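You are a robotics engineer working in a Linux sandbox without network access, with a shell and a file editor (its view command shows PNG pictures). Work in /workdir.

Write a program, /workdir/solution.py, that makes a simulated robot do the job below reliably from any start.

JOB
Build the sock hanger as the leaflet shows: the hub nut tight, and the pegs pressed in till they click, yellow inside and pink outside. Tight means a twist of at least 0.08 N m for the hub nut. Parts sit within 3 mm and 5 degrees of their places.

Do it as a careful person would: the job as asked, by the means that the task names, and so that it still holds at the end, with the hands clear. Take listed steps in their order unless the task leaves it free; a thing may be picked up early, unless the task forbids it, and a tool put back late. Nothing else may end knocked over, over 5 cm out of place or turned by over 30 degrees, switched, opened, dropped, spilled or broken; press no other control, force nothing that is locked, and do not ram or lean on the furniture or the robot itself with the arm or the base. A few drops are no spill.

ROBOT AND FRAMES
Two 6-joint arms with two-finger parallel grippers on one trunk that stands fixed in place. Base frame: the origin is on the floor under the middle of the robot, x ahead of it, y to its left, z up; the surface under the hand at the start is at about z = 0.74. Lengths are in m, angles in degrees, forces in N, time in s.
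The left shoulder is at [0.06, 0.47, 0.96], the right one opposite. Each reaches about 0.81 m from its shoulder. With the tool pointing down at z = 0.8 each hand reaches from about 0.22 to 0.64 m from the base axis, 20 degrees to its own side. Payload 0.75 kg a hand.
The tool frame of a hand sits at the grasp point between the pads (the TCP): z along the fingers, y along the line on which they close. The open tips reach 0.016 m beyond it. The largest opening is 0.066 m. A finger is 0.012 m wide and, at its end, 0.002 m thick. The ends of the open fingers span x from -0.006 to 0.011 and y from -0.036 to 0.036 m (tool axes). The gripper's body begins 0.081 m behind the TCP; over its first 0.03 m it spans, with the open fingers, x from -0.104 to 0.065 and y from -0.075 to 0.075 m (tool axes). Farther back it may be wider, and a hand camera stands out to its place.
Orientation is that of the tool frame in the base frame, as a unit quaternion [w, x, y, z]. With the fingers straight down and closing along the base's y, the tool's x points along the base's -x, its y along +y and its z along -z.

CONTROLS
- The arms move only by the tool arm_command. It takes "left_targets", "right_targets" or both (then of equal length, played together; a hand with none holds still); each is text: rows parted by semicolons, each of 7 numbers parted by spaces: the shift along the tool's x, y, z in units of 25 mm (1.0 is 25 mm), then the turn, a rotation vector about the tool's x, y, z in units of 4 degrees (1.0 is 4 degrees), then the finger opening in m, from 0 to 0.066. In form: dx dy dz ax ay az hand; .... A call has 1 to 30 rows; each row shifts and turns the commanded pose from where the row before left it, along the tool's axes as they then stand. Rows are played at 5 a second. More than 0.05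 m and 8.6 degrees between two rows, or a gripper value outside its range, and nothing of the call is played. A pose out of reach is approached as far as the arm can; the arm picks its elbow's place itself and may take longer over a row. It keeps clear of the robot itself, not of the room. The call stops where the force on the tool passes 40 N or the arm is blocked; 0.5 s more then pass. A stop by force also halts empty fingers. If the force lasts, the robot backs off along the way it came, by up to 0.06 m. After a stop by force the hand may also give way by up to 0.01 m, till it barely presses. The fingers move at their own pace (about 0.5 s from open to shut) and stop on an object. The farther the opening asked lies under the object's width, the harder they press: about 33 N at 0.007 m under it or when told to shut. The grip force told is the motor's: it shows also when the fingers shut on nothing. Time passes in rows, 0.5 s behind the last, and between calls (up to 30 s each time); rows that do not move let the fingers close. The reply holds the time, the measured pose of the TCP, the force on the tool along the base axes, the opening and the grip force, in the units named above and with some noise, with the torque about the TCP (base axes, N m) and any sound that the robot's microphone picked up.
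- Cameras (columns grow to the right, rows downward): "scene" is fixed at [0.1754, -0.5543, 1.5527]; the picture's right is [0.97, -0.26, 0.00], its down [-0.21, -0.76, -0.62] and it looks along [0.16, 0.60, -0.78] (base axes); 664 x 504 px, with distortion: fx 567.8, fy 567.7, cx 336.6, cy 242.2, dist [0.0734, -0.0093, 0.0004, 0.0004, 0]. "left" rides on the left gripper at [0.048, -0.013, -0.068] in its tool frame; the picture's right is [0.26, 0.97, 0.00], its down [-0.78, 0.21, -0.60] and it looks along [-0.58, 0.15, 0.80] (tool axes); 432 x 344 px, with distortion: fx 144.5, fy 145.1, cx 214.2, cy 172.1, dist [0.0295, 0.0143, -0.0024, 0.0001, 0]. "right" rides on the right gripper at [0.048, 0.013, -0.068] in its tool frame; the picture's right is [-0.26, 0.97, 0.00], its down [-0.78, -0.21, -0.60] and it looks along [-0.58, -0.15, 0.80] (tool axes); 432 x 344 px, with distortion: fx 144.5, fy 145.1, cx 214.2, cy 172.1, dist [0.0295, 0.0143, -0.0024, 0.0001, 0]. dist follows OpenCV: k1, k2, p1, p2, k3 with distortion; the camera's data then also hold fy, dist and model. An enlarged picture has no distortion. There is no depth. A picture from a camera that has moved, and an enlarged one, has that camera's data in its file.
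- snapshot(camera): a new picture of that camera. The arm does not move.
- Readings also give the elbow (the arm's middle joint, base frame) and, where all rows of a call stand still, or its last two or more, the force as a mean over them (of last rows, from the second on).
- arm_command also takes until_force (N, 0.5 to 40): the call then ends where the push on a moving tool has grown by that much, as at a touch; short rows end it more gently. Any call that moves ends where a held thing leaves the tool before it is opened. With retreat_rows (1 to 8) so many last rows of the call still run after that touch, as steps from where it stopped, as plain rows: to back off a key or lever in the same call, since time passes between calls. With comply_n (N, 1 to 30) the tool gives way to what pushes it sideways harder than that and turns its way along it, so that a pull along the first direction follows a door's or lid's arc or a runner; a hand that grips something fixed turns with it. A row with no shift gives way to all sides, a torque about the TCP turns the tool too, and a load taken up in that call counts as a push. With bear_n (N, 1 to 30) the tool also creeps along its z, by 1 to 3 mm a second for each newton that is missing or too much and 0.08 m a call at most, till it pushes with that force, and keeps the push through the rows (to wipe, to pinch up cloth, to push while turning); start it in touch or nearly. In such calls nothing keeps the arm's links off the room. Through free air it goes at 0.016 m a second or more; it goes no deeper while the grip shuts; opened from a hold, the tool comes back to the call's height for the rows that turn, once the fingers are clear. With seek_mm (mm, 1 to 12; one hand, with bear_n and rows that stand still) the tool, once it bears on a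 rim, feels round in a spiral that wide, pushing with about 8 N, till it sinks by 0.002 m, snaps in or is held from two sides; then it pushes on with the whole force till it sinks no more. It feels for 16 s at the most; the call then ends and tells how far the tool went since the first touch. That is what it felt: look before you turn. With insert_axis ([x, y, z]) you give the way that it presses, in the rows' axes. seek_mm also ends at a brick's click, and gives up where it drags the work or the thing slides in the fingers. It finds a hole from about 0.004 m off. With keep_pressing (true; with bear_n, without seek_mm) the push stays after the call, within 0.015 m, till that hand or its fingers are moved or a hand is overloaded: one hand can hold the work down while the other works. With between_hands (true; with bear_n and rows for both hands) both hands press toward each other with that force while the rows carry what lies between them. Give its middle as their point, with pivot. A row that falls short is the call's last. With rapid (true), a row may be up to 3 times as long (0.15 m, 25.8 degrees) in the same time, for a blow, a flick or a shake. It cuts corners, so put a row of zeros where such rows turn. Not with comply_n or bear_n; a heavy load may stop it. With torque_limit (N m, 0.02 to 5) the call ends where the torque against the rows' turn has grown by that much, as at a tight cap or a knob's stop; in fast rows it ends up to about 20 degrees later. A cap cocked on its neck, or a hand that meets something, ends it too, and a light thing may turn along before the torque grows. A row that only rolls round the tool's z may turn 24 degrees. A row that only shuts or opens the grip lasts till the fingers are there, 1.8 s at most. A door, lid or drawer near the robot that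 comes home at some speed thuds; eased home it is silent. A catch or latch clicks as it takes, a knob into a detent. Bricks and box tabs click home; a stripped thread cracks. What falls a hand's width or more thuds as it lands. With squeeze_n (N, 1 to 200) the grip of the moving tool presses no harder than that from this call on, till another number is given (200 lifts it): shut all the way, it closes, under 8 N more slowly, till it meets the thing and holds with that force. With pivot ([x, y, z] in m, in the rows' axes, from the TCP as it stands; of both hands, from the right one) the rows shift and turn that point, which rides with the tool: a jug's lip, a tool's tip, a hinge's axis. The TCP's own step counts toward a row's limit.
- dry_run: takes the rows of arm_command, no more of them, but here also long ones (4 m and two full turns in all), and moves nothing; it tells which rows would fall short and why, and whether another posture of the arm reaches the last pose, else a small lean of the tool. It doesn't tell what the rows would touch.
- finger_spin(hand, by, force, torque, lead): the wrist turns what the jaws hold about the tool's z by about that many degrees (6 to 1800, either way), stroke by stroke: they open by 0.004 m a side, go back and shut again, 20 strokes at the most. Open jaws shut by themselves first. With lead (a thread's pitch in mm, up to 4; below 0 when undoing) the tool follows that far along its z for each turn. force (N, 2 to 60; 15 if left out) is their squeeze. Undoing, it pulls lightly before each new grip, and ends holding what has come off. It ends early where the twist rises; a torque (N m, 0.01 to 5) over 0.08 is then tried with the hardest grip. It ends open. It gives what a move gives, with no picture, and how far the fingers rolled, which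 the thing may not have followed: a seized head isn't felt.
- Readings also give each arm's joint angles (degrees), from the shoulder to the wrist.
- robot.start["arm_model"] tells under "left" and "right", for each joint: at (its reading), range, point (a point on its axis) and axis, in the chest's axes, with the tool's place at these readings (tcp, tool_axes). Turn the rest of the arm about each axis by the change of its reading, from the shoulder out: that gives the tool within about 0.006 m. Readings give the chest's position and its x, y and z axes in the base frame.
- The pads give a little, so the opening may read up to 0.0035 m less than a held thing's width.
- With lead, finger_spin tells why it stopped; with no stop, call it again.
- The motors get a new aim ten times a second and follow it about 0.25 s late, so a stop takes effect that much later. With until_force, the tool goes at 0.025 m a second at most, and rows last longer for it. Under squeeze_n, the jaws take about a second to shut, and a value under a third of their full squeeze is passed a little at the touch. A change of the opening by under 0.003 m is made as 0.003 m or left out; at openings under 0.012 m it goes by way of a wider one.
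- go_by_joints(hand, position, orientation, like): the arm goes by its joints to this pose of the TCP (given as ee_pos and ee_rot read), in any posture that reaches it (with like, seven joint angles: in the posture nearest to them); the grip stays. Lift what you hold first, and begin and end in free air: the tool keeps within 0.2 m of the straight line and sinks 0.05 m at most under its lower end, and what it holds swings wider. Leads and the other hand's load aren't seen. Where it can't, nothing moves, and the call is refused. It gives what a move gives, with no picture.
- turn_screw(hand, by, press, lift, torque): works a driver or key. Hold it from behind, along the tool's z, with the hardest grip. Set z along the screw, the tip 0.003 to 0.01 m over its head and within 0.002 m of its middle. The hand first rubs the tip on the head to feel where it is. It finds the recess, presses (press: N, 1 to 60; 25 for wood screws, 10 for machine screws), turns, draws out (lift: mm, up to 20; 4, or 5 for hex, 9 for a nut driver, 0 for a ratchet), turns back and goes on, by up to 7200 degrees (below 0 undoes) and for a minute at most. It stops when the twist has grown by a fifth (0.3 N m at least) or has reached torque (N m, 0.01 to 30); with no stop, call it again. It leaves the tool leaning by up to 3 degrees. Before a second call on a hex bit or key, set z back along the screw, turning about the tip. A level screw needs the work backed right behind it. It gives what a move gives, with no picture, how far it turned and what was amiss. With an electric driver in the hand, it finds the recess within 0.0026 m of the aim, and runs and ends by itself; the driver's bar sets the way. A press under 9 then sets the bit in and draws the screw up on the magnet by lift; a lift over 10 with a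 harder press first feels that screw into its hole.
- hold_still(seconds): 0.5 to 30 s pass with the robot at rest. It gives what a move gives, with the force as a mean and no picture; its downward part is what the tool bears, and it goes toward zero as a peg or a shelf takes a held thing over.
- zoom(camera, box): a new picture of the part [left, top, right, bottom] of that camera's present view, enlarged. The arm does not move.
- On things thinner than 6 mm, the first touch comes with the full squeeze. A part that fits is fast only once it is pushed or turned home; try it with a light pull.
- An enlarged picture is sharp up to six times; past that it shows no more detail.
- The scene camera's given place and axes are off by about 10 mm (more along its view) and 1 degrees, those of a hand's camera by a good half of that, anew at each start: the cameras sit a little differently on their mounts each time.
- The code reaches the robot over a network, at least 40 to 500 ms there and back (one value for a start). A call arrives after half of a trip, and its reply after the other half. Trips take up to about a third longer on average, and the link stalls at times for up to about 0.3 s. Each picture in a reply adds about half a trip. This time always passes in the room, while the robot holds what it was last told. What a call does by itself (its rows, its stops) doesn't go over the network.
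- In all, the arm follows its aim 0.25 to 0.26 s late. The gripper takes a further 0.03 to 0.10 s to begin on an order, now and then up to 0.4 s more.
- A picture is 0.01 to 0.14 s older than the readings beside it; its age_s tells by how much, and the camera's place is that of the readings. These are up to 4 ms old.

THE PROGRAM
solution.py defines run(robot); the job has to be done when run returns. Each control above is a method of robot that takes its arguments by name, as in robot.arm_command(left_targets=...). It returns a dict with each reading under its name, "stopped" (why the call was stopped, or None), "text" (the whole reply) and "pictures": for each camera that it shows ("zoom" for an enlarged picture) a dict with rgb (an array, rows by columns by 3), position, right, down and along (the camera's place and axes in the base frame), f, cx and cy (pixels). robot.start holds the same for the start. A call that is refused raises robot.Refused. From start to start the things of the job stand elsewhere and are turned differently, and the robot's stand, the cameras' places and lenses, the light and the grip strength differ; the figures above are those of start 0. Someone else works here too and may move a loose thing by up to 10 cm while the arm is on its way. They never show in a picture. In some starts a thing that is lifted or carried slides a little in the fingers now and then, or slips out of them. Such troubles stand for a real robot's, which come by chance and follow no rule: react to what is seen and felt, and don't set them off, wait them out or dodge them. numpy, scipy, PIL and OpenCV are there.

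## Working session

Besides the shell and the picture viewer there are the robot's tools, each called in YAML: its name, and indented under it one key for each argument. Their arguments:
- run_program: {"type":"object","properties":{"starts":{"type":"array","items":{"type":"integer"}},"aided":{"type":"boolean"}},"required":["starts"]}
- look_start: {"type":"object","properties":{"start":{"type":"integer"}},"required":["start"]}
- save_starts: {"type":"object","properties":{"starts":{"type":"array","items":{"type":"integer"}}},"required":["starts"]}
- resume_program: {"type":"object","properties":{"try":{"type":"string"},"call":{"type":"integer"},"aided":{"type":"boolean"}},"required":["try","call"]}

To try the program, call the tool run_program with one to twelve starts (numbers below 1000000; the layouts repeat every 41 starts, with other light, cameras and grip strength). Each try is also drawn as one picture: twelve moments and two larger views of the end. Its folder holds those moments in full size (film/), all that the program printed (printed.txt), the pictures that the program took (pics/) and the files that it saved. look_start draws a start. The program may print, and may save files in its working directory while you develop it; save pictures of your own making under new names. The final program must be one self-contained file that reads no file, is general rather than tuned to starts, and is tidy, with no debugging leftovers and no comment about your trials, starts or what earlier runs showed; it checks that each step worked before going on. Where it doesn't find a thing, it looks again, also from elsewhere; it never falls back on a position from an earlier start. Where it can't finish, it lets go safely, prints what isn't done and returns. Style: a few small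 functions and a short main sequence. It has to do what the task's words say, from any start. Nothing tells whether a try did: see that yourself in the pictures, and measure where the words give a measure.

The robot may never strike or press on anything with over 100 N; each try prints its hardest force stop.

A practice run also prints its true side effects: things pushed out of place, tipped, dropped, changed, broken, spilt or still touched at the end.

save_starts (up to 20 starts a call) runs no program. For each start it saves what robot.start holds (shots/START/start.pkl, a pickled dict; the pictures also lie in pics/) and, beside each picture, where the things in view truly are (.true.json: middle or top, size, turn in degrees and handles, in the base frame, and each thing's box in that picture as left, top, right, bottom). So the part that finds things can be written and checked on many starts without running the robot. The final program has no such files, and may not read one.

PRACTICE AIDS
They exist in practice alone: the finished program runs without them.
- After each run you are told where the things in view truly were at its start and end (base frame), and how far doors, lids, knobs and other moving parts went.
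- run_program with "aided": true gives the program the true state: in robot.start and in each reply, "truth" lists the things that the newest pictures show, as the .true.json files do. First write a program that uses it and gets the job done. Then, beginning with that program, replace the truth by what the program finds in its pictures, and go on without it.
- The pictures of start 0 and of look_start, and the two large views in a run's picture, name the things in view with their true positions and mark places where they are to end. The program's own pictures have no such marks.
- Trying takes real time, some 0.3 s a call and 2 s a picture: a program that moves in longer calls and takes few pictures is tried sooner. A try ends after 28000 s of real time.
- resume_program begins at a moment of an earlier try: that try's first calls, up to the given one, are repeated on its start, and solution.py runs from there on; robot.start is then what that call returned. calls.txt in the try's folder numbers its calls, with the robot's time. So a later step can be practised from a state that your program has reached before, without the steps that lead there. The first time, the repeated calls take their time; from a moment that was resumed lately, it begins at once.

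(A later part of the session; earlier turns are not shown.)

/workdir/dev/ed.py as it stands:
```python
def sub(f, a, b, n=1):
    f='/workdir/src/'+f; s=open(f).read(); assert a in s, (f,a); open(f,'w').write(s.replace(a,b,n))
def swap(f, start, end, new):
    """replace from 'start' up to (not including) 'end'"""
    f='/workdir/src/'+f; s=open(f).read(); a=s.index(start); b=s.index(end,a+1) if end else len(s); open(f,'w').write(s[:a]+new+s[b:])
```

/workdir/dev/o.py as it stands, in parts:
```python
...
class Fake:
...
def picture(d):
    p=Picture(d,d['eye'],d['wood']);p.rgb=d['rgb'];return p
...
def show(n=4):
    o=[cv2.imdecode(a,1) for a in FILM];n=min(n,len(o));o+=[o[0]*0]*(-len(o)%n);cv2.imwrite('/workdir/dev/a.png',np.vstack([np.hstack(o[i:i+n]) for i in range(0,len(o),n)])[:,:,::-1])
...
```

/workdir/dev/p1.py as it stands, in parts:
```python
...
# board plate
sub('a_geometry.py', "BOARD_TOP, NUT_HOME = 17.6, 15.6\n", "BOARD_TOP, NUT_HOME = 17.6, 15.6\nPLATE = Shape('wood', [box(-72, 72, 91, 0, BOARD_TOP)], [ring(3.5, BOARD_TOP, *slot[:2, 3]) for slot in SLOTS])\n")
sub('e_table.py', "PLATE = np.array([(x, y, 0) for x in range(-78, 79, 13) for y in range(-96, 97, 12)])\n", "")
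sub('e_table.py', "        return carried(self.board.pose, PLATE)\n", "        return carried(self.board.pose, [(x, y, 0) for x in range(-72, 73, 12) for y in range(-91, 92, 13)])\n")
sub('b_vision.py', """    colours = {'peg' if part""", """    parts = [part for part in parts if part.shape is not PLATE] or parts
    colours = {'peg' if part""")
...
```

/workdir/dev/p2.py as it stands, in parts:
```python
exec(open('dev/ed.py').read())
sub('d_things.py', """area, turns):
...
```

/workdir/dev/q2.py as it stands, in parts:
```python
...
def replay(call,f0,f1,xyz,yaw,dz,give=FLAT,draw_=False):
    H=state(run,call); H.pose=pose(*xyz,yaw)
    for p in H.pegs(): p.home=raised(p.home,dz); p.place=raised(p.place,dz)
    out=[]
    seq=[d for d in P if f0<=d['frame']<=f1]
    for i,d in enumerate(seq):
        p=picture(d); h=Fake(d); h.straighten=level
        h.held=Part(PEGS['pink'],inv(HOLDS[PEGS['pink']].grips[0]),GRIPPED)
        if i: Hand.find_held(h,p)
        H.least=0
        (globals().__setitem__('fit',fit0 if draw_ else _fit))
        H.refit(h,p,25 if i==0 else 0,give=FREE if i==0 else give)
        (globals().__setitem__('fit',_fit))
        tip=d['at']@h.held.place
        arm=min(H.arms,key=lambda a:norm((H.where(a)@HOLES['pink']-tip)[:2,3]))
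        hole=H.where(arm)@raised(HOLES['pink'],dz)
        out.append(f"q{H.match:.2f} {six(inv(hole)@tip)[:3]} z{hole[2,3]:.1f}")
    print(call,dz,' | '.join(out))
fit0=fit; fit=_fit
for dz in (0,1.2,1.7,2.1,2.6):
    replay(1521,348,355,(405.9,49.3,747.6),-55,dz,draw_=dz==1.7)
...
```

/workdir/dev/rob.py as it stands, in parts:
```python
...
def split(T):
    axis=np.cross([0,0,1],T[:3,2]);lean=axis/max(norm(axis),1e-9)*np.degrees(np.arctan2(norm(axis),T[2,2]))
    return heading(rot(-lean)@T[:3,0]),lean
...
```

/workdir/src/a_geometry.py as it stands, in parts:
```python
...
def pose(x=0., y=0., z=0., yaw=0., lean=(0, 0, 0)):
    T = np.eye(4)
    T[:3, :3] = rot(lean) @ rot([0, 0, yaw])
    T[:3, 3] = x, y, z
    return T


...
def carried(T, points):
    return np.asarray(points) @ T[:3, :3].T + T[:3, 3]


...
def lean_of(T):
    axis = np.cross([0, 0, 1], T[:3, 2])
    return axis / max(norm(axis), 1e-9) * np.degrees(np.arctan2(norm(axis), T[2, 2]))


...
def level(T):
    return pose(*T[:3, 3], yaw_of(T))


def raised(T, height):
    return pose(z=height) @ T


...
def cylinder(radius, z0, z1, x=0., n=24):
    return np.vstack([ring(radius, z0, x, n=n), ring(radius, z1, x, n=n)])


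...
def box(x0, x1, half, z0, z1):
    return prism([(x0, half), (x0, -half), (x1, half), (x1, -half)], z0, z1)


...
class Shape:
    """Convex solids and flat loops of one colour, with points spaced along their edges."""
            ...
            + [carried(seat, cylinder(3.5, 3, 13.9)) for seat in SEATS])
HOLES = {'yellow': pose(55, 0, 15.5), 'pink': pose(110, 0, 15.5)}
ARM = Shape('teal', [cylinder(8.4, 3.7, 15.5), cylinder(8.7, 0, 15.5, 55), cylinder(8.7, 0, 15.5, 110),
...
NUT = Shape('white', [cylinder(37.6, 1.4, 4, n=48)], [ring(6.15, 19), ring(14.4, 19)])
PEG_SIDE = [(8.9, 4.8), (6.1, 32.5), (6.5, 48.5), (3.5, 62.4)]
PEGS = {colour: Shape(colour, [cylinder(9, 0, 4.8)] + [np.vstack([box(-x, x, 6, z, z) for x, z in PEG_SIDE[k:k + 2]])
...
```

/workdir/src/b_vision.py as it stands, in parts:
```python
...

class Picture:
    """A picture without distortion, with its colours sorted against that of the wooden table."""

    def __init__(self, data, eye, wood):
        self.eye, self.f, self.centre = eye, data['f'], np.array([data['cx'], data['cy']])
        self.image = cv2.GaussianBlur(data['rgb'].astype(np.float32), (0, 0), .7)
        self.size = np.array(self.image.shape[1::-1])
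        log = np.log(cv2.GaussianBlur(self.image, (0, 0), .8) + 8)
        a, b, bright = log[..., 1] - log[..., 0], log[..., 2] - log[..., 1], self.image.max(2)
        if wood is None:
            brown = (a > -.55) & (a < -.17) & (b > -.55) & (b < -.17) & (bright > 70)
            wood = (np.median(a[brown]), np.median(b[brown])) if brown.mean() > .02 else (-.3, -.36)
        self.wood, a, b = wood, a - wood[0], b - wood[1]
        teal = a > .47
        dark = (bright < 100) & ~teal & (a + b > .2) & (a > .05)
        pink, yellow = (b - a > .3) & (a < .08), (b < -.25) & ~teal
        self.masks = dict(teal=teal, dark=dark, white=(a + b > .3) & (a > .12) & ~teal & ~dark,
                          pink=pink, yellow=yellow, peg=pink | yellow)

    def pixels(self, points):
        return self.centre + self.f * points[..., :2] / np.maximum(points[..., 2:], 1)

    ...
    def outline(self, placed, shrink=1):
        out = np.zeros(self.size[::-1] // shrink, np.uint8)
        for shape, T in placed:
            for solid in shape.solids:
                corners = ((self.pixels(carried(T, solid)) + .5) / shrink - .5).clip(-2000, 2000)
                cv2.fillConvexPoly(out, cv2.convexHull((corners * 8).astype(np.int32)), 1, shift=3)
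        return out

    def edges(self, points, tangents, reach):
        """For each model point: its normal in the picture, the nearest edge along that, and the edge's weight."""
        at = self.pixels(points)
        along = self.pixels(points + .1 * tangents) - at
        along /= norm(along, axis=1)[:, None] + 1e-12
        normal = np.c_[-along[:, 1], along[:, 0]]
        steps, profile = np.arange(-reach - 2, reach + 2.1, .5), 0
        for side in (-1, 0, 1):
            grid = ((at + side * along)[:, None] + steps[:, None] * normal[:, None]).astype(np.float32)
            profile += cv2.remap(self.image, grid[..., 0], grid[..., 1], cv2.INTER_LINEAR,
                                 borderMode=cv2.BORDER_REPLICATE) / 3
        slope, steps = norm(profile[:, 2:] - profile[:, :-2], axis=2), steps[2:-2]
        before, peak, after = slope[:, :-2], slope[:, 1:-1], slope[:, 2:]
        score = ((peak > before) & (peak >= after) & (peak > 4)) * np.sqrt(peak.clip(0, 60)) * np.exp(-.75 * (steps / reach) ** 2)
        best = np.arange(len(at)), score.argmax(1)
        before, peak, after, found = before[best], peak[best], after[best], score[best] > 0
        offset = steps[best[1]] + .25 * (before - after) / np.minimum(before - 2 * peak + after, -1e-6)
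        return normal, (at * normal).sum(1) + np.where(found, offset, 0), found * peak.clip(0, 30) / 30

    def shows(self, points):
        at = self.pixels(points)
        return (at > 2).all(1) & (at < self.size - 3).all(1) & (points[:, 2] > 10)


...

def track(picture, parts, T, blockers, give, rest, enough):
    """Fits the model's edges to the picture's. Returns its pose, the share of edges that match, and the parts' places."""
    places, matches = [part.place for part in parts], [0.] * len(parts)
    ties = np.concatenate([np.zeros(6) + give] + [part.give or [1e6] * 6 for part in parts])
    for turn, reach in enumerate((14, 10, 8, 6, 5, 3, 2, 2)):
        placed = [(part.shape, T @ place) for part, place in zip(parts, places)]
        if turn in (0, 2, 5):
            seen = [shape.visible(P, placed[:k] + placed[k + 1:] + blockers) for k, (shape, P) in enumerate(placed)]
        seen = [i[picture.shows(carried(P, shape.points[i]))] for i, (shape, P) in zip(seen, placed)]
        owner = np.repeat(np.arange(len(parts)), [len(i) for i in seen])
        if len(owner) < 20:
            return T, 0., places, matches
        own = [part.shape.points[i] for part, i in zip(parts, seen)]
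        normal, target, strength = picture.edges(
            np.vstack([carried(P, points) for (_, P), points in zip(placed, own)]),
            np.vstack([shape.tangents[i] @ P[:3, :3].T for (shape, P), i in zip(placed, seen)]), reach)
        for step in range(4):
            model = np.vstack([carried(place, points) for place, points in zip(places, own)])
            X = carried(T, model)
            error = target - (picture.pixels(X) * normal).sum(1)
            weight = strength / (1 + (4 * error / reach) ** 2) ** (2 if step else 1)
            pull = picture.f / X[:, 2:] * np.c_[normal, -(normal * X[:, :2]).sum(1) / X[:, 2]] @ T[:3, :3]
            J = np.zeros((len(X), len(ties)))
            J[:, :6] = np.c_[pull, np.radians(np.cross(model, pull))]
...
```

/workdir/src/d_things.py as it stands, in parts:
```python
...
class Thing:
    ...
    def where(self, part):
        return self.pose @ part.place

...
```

View /workdir/dev/a.png

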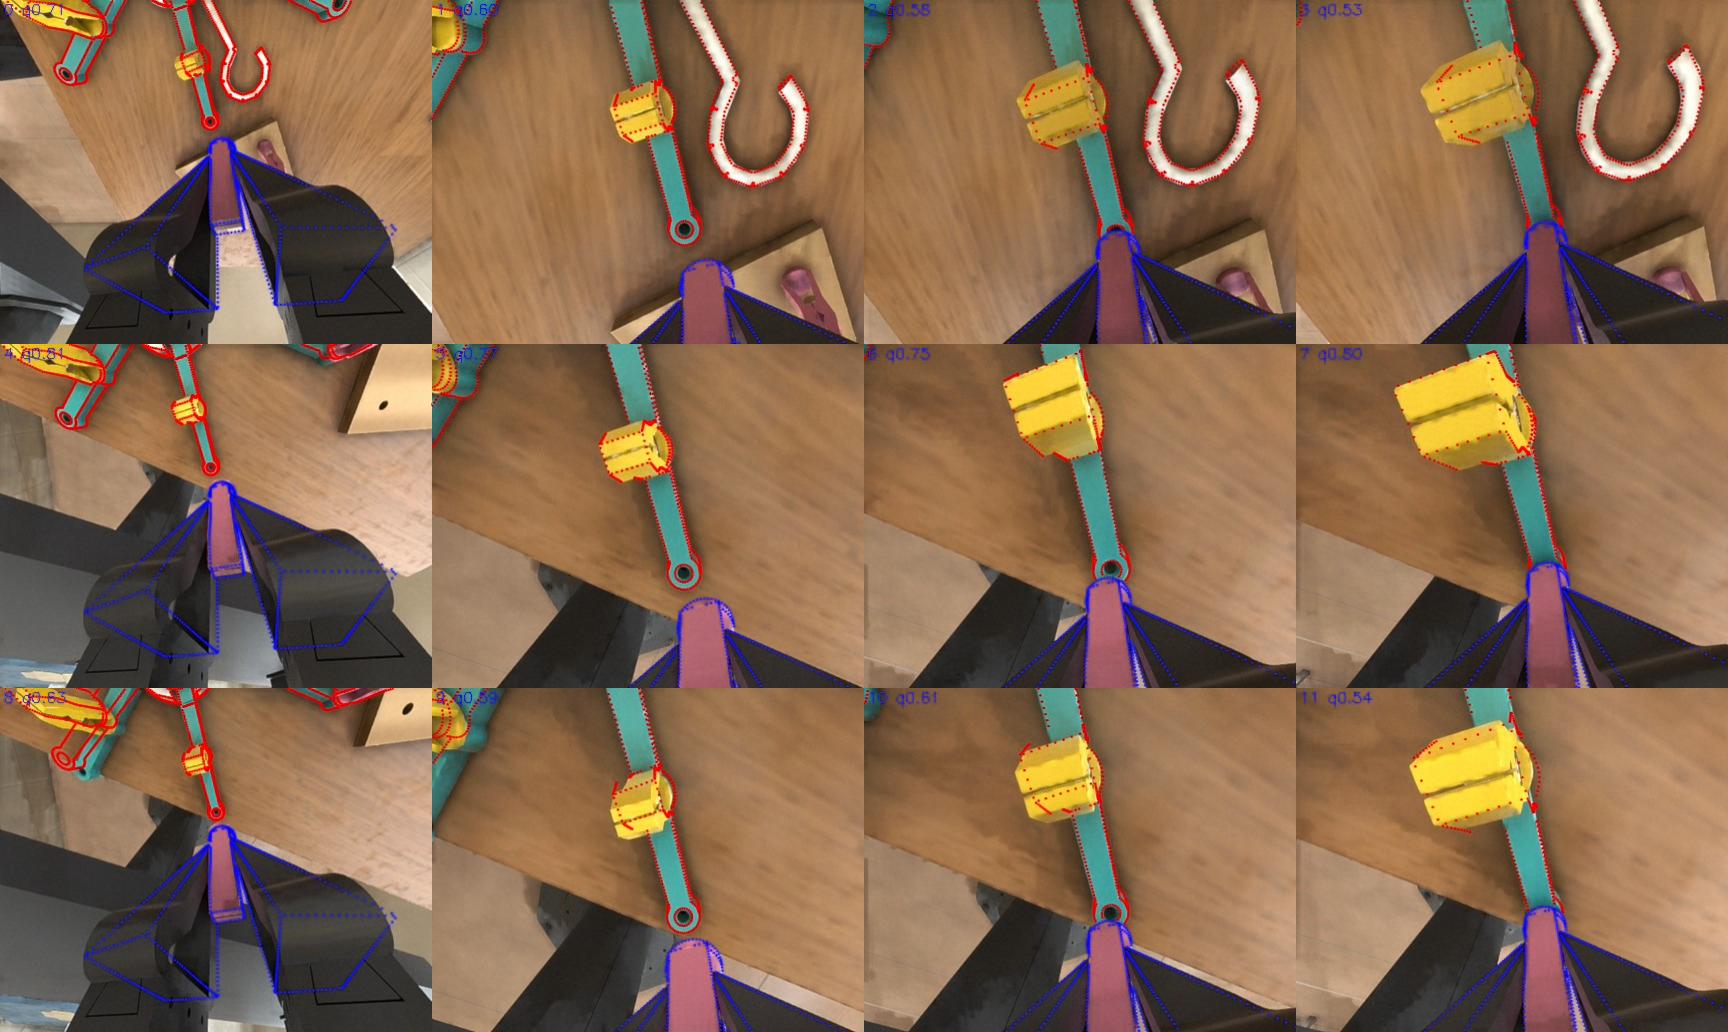

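```bash
cd /workdir && cat > dev/p3.py <<'EOF'
exec(open('dev/ed.py').read())
sub('a_geometry.py', "HOLES = {'yellow': pose(55, 0, 15.5), 'pink': pose(110, 0, 15.5)}", "HOLES = {'yellow': pose(55, 0, 17.3), 'pink': pose(110, 0, 17.3)}")
swap('b_vision.py', "    def edges(", "    def shows(", '''    def normals(self, points, tangents):
        at = self.pixels(points)
        along = self.pixels(points + .1 * tangents) - at
        return at, along[:, ::-1] * (-1, 1) / (norm(along, axis=1)[:, None] + 1e-12)

    def rims(self, placed, seen):
        """For each model point on the rim of a coloured patch: its colour's number, signed by the side it lies on."""
        out = []
        bodies = [self.outline([(shape, T) for shape, T in placed if shape.colour == colour]) for colour in TINTS]
        for (shape, T), i in zip(placed, seen):
            out.append(np.zeros(len(i), int))
            if shape.colour in TINTS and len(i):
                k = TINTS.index(shape.colour)
                at, normal = self.normals(carried(T, shape.points[i]), shape.tangents[i] @ T[:3, :3].T)
                sides = read(bodies[k], at[:, None] + normal[:, None] * [[-2], [2]])
                out[-1] = (k + 1) * (sides[:, 0] - sides[:, 1]).round().astype(int)
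        return out

    def edges(self, points, tangents, rims, reach):
        """For each model point: its normal in the picture, the nearest edge along that, and the edge's weight."""
        at, normal = self.normals(points, tangents)
        steps = np.arange(-reach - 2, reach + 2.1, .5)
        grid = at[:, None] + steps[:, None] * normal[:, None]
        profile = sum(read(self.image, grid + side * normal[:, None, ::-1] * (1, -1)) for side in (-1, 0, 1)) / 3
        slope, steps = norm(profile[:, 2:] - profile[:, :-2], axis=2), steps[2:-2]
        before, peak, after = slope[:, :-2], slope[:, 1:-1], slope[:, 2:]
        score = ((peak > before) & (peak >= after) & (peak > 4)) * np.sqrt(peak.clip(0, 60)) * np.exp(-.75 * (steps / reach) ** 2)
        tint = read(self.tints, grid)[np.arange(len(at)), :, abs(rims) - 1] * np.sign(rims)[:, None]
        score *= 1 + BONUS * (tint[:, :-4] - tint[:, 4:]).clip(0)
        best = np.arange(len(at)), score.argmax(1)
        before, peak, after, found = before[best], peak[best], after[best], score[best] > 0
        offset = steps[best[1]] + .25 * (before - after) / np.minimum(before - 2 * peak + after, -1e-6)
        return normal, (at * normal).sum(1) + np.where(found, offset, 0), found * peak.clip(0, 30) / 30 * np.where(rims, RIMW, 1)

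''')
sub('b_vision.py', "class Picture:", '''TINTS, BONUS, RIMW = ('teal', 'yellow', 'pink'), 4, 1


def read(image, at):
    at = at.clip(-9, 9999).astype(np.float32)
    return cv2.remap(image.astype(np.float32, copy=False), at[..., 0], at[..., 1], cv2.INTER_LINEAR, borderMode=cv2.BORDER_REPLICATE)


class Picture:''')
sub('b_vision.py', "peg=pink | yellow)\n", "peg=pink | yellow)\n        self.tints = cv2.GaussianBlur(np.dstack([self.masks[colour] for colour in TINTS]).astype(np.float32), (0, 0), .8)\n")
sub('b_vision.py', """        seen = [i[picture.shows(carried(P, shape.points[i]))] for i, (shape, P) in zip(seen, placed)]
        owner = np.repeat(np.arange(len(parts)), [len(i) for i in seen])
""", """            seen = [i[picture.shows(carried(P, shape.points[i]))] for i, (shape, P) in zip(seen, placed)]
            rims = np.concatenate(picture.rims(placed, seen))
        owner = np.repeat(np.arange(len(parts)), [len(i) for i in seen])
""")
sub('b_vision.py', "for (shape, P), i in zip(placed, seen)]), reach)", "for (shape, P), i in zip(placed, seen)]), rims, reach)")
sub('b_vision.py', """    for turn, reach in enumerate((14, 10, 8, 6, 5, 3, 2, 2)):
        placed = [(part.shape, T @ place) for part, place in zip(parts, places)]
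        if turn in (0, 2, 5):""", """    for turn, reach in enumerate(REACHES):
        placed = [(part.shape, T @ place) for part, place in zip(parts, places)]
        if turn % 2 == 0:""")
sub('b_vision.py', "def track(", "REACHES = (14, 10, 8, 6, 5, 3, 2, 2)\n\n\ndef track(")
s=open('dev/q2.py').read().split('for dz in')[0].replace("raised(HOLES['pink'],dz)","HOLES['pink']").replace("h.straighten=level","h.straighten=lambda T: st(T,d)").replace("p=picture(d); h=Fake(d);","d=dict(d,at=C[0]@d['at'],eye=C[0]@d['eye']); p=picture(d); h=Fake(d);").replace("    out=[]\n","""    out=[]; C=[np.eye(4)]
    def st(T,d):
        o=d['at'][:3,3]; C[0]=pose(*o,lean=-lean_of(T))@pose(*-o); return level(C[0]@T)
""").replace("tip=d['at']@","tip=(C[0] if i==0 else np.eye(4))@d['at']@")
s=s.replace("d=dict(d,at=C[0]@d['at'],eye=C[0]@d['eye'])","K=pose(*d['at'][:3,3],lean=lean_of(C[0]))@pose(*-d['at'][:3,3]); d=dict(d,at=K@d['at'],eye=K@d['eye'])")
s+='''
def go(dr=False):
    replay(1521,348,355,(405.9,49.3,747.6),-55,1.8,draw_=dr)
    replay(1613,384,391,(404.7,40.6,747.9),-51,1.8,draw_=dr)
    replay(1661,396,403,(391.7,24.8,748.4),-55,1.8,draw_=dr)
for BONUS,RIMW,REACHES in ((0,1,REACHES),(4,1,REACHES),(4,2,REACHES),(4,2,(24,18,14,10,8,6,5,3,2,2))):
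    print(BONUS,RIMW,REACHES); t=time.time(); go(len(REACHES)>8); print(time.time()-t)
show()
'''
open('dev/q2.py','w').write(s)
EOF
python dev/p3.py && python dev/q2.py
```

```text
0 1 (14, 10, 8, 6, 5, 3, 2, 2)
1521 1.8 q0.71 [-1.8  9.4 71.7] z763.6 | q0.58 [-2.5  8.3 72. ] z761.1 | q0.59 [-2.3  0.3 21.3] z761.2 | q0.50 [-1.   0.2  7.7] z761.2
1613 1.8 q0.81 [-1.9 11.5 72.1] z764.1 | q0.83 [-4.8 10.5 73.2] z762.7 | q0.84 [ 3.2 -2.8 20.2] z764.8 | q0.77 [ 1.  -0.2  4. ] z763.6
1661 1.8 q0.64 [-8.1  4.6 74.6] z762.7 | q0.57 [-10.    3.2  67.3] z768.6 | q0.66 [-1.  -2.6 18.7] z766.9 | q0.75 [-2.  -0.9 -1.6] z769.9
8.996320009231567
4 1 (14, 10, 8, 6, 5, 3, 2, 2)
1521 1.8 q0.71 [-1.8  9.4 71.6] z763.6 | q0.58 [-2.5  8.3 72. ] z761.1 | q0.61 [-2.4  0.3 21.5] z761.2 | q0.52 [-1.2  0.2  8.7] z761.2
1613 1.8 q0.80 [-2.3 11.2 72.2] z764.1 | q0.78 [-4.8 10.1 73.1] z762.9 | q0.83 [ 3.  -3.  20.4] z764.9 | q0.72 [ 0.9 -0.3  4.1] z763.7
1661 1.8 q0.65 [-9.9  7.3 76.7] z760.7 | q0.70 [-11.2   6.1  73.8] z762.2 | q0.61 [-2.2 -1.8 21.3] z764.5 | q0.52 [-3.7 -0.3  2.9] z765.5
9.249189615249634
4 2 (14, 10, 8, 6, 5, 3, 2, 2)
1521 1.8 q0.70 [-1.6  9.4 71.4] z763.9 | q0.59 [-2.   8.  68.3] z764.7 | q0.56 [-1.8  0.4 19.8] z763.3 | q0.51 [-0.9  0.   8.2] z762.1
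1613 1.8 q0.82 [-2.4 11.3 72.2] z764.0 | q0.83 [-5.1 10.2 73.5] z762.5 | q0.83 [ 3.1 -2.9 20.5] z764.8 | q0.77 [ 0.8 -0.3  4.4] z763.8
1661 1.8 q0.63 [-10.4   7.1  78.7] z758.7 | q0.71 [-10.8   5.7  74.4] z761.7 | q0.78 [-0.9 -2.  19.9] z766.3 | q0.57 [-1.7 -0.6  0.2] z768.6
9.24957275390625
4 2 (24, 18, 14, 10, 8, 6, 5, 3, 2, 2)
1521 1.8 q0.73 [-2.6  9.2 72.2] z763.1 | q0.63 [-2.5  7.7 69.1] z763.9 | q0.65 [-1.8  0.2 20.1] z762.9 | q0.49 [-2.2 -0.3  8. ] z762.5
1613 1.8 q0.82 [-2.4 11.3 72.3] z764.0 | q0.83 [-5.1 10.2 73.5] z762.5 | q0.83 [ 3.1 -2.9 20.5] z764.8 | q0.77 [ 0.9 -0.3  4.4] z763.8
1661 1.8 q0.62 [-10.6   7.2  78.6] z758.7 | q0.70 [-11.    5.8  74.5] z761.7 | q0.65 [-1.1 -1.9 22.4] z763.8 | q0.55 [-0.8 -0.4  3.2] z765.6
13.774698972702026
```

View /workdir/dev/a.png

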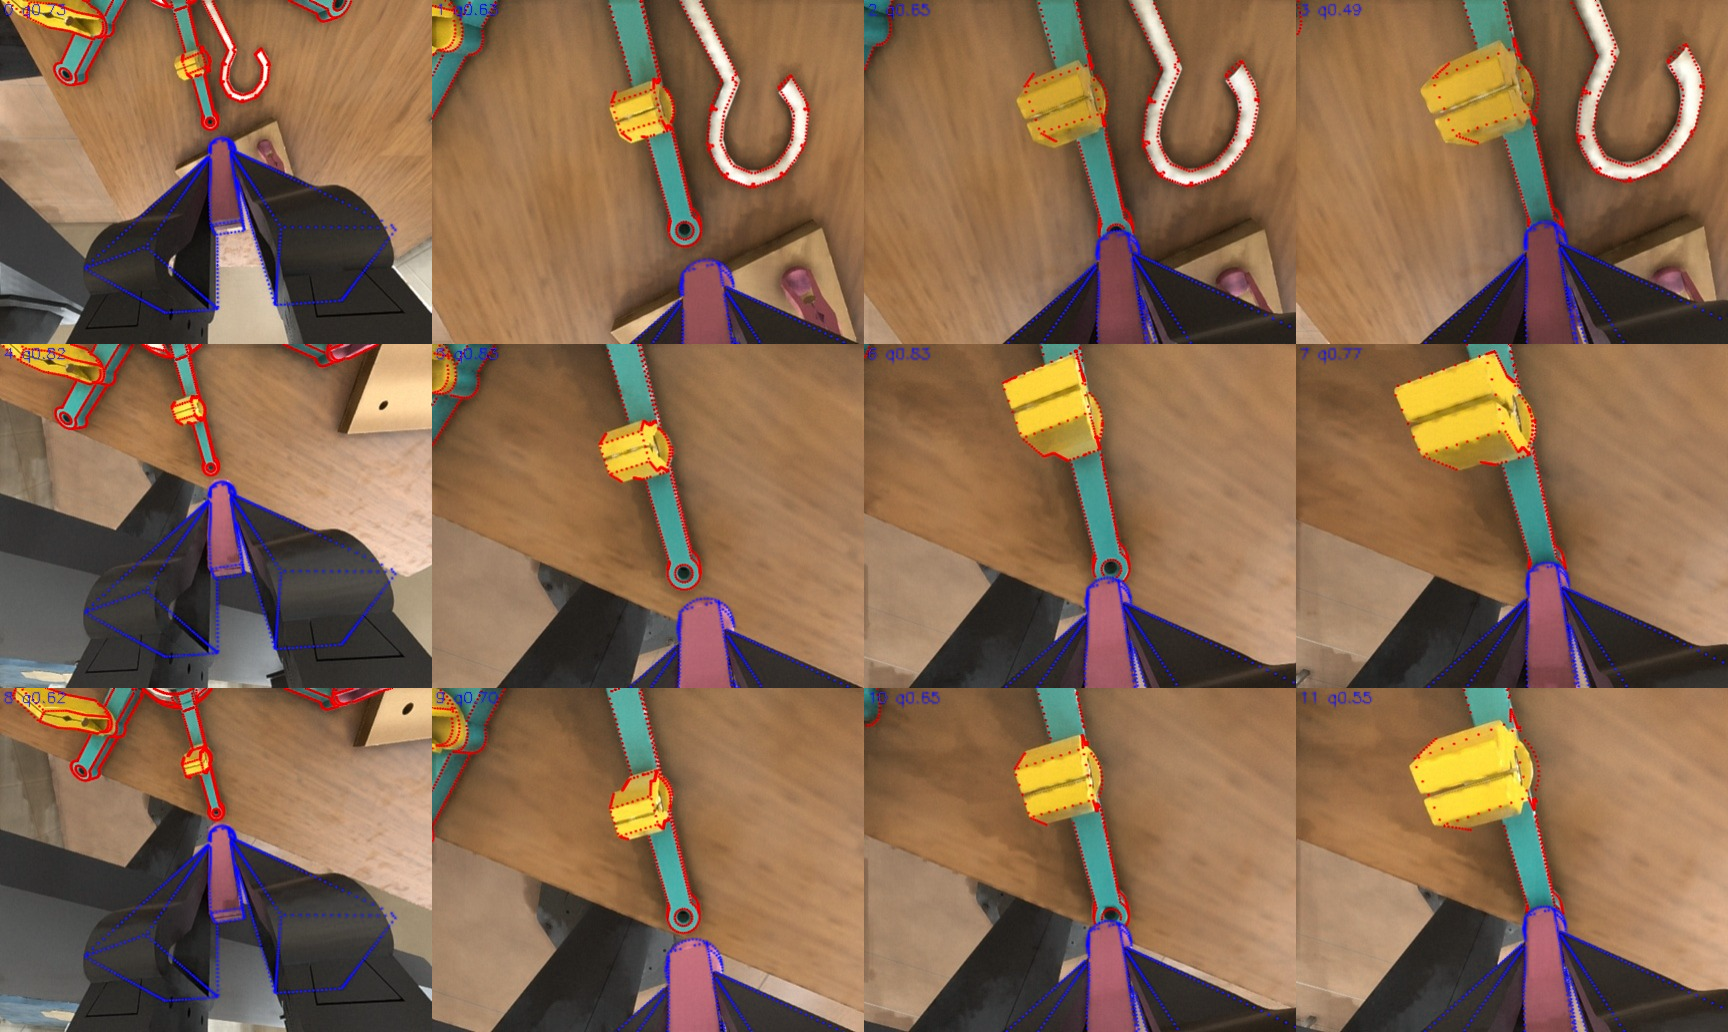

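```bash
cd /workdir && cat > dev/p4.py <<'EOF'
exec(open('dev/ed.py').read())
swap('a_geometry.py', "PEG_SIDE = ", "SLOTS =", '''PEG_LEVELS = [box(-x, x, 6, z, z) for x, z in ((8.9, 4.8), (6.1, 32.5), (6.5, 48.5), (3.5, 62.4))]
PEGS = {colour: Shape(colour, [cylinder(9, 0, 4.8), np.vstack(PEG_LEVELS[:2]), np.vstack(PEG_LEVELS[1:])]) for colour in HOLES}
''')
EOF
python dev/p4.py && python dev/q2.py
```

```text
0 1 (14, 10, 8, 6, 5, 3, 2, 2)
1521 1.8 q0.71 [-1.8  9.4 71.7] z763.6 | q0.58 [-2.5  8.3 71.9] z761.1 | q0.58 [-2.2  0.3 21.2] z761.3 | q0.49 [-1.   0.1  7.8] z761.1
1613 1.8 q0.80 [-1.8 11.5 72.1] z764.1 | q0.82 [-4.8 10.5 73.1] z762.8 | q0.84 [ 3.1 -2.8 20.2] z764.9 | q0.75 [ 1.  -0.2  4. ] z763.7
1661 1.8 q0.64 [-8.2  4.6 74.6] z762.7 | q0.52 [-9.9  3.2 67.6] z768.4 | q0.64 [-0.9 -2.6 19.1] z766.6 | q0.71 [-1.9 -0.9 -1.6] z769.9
9.7532479763031
4 1 (14, 10, 8, 6, 5, 3, 2, 2)
1521 1.8 q0.71 [-1.7  9.5 71.6] z763.7 | q0.58 [-2.4  8.3 71.9] z761.2 | q0.59 [-2.4  0.4 21.3] z761.4 | q0.49 [-1.4  0.2  8.9] z761.0
1613 1.8 q0.80 [-2.3 11.2 72.1] z764.1 | q0.77 [-4.7 10.1 72.8] z763.1 | q0.83 [ 3.  -3.  20.4] z764.8 | q0.72 [ 0.9 -0.3  4.1] z763.8
1661 1.8 q0.67 [-9.7  7.5 76.5] z760.9 | q0.70 [-11.2   6.3  73.7] z762.3 | q0.49 [-2.7 -1.7 29. ] z756.8 | q0.39 [-2.9 -0.  15.4] z753.0
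9.084587574005127
4 2 (14, 10, 8, 6, 5, 3, 2, 2)
1521 1.8 q0.73 [-2.7  9.2 72.2] z763.1 | q0.63 [-2.6  7.7 68.8] z764.1 | q0.64 [-2.4  0.3 19.9] z763.2 | q0.50 [-1.9 -0.2  7.5] z762.7
1613 1.8 q0.82 [-2.4 11.3 72.2] z764.0 | q0.83 [-5.  10.2 73.4] z762.6 | q0.83 [ 3.1 -2.9 20.6] z764.7 | q0.77 [ 0.8 -0.3  4.4] z763.9
1661 1.8 q0.63 [-10.1   7.   78.7] z758.7 | q0.68 [-10.6   5.6  74.4] z761.8 | q0.65 [-1.2 -2.  21.1] z765.1 | q0.53 [-1.9 -0.6 -0.1] z768.9
10.581880331039429
4 2 (24, 18, 14, 10, 8, 6, 5, 3, 2, 2)
1521 1.8 q0.72 [-2.8  9.2 72.2] z763.0 | q0.63 [-2.7  7.7 69. ] z764.0 | q0.65 [-2.3  0.3 20. ] z763.1 | q0.50 [-2.  -0.2  7.8] z762.7
1613 1.8 q0.82 [-2.4 11.2 72.2] z764.0 | q0.84 [-5.  10.2 73.4] z762.6 | q0.83 [ 3.1 -2.9 20.5] z764.8 | q0.77 [ 0.8 -0.3  4.4] z763.9
1661 1.8 q0.64 [-10.1   7.   78.7] z758.7 | q0.68 [-10.6   5.6  74.4] z761.7 | q0.70 [-1.2 -2.  20.7] z765.6 | q0.62 [-1.3 -0.4  3.2] z765.6
13.595243215560913
```

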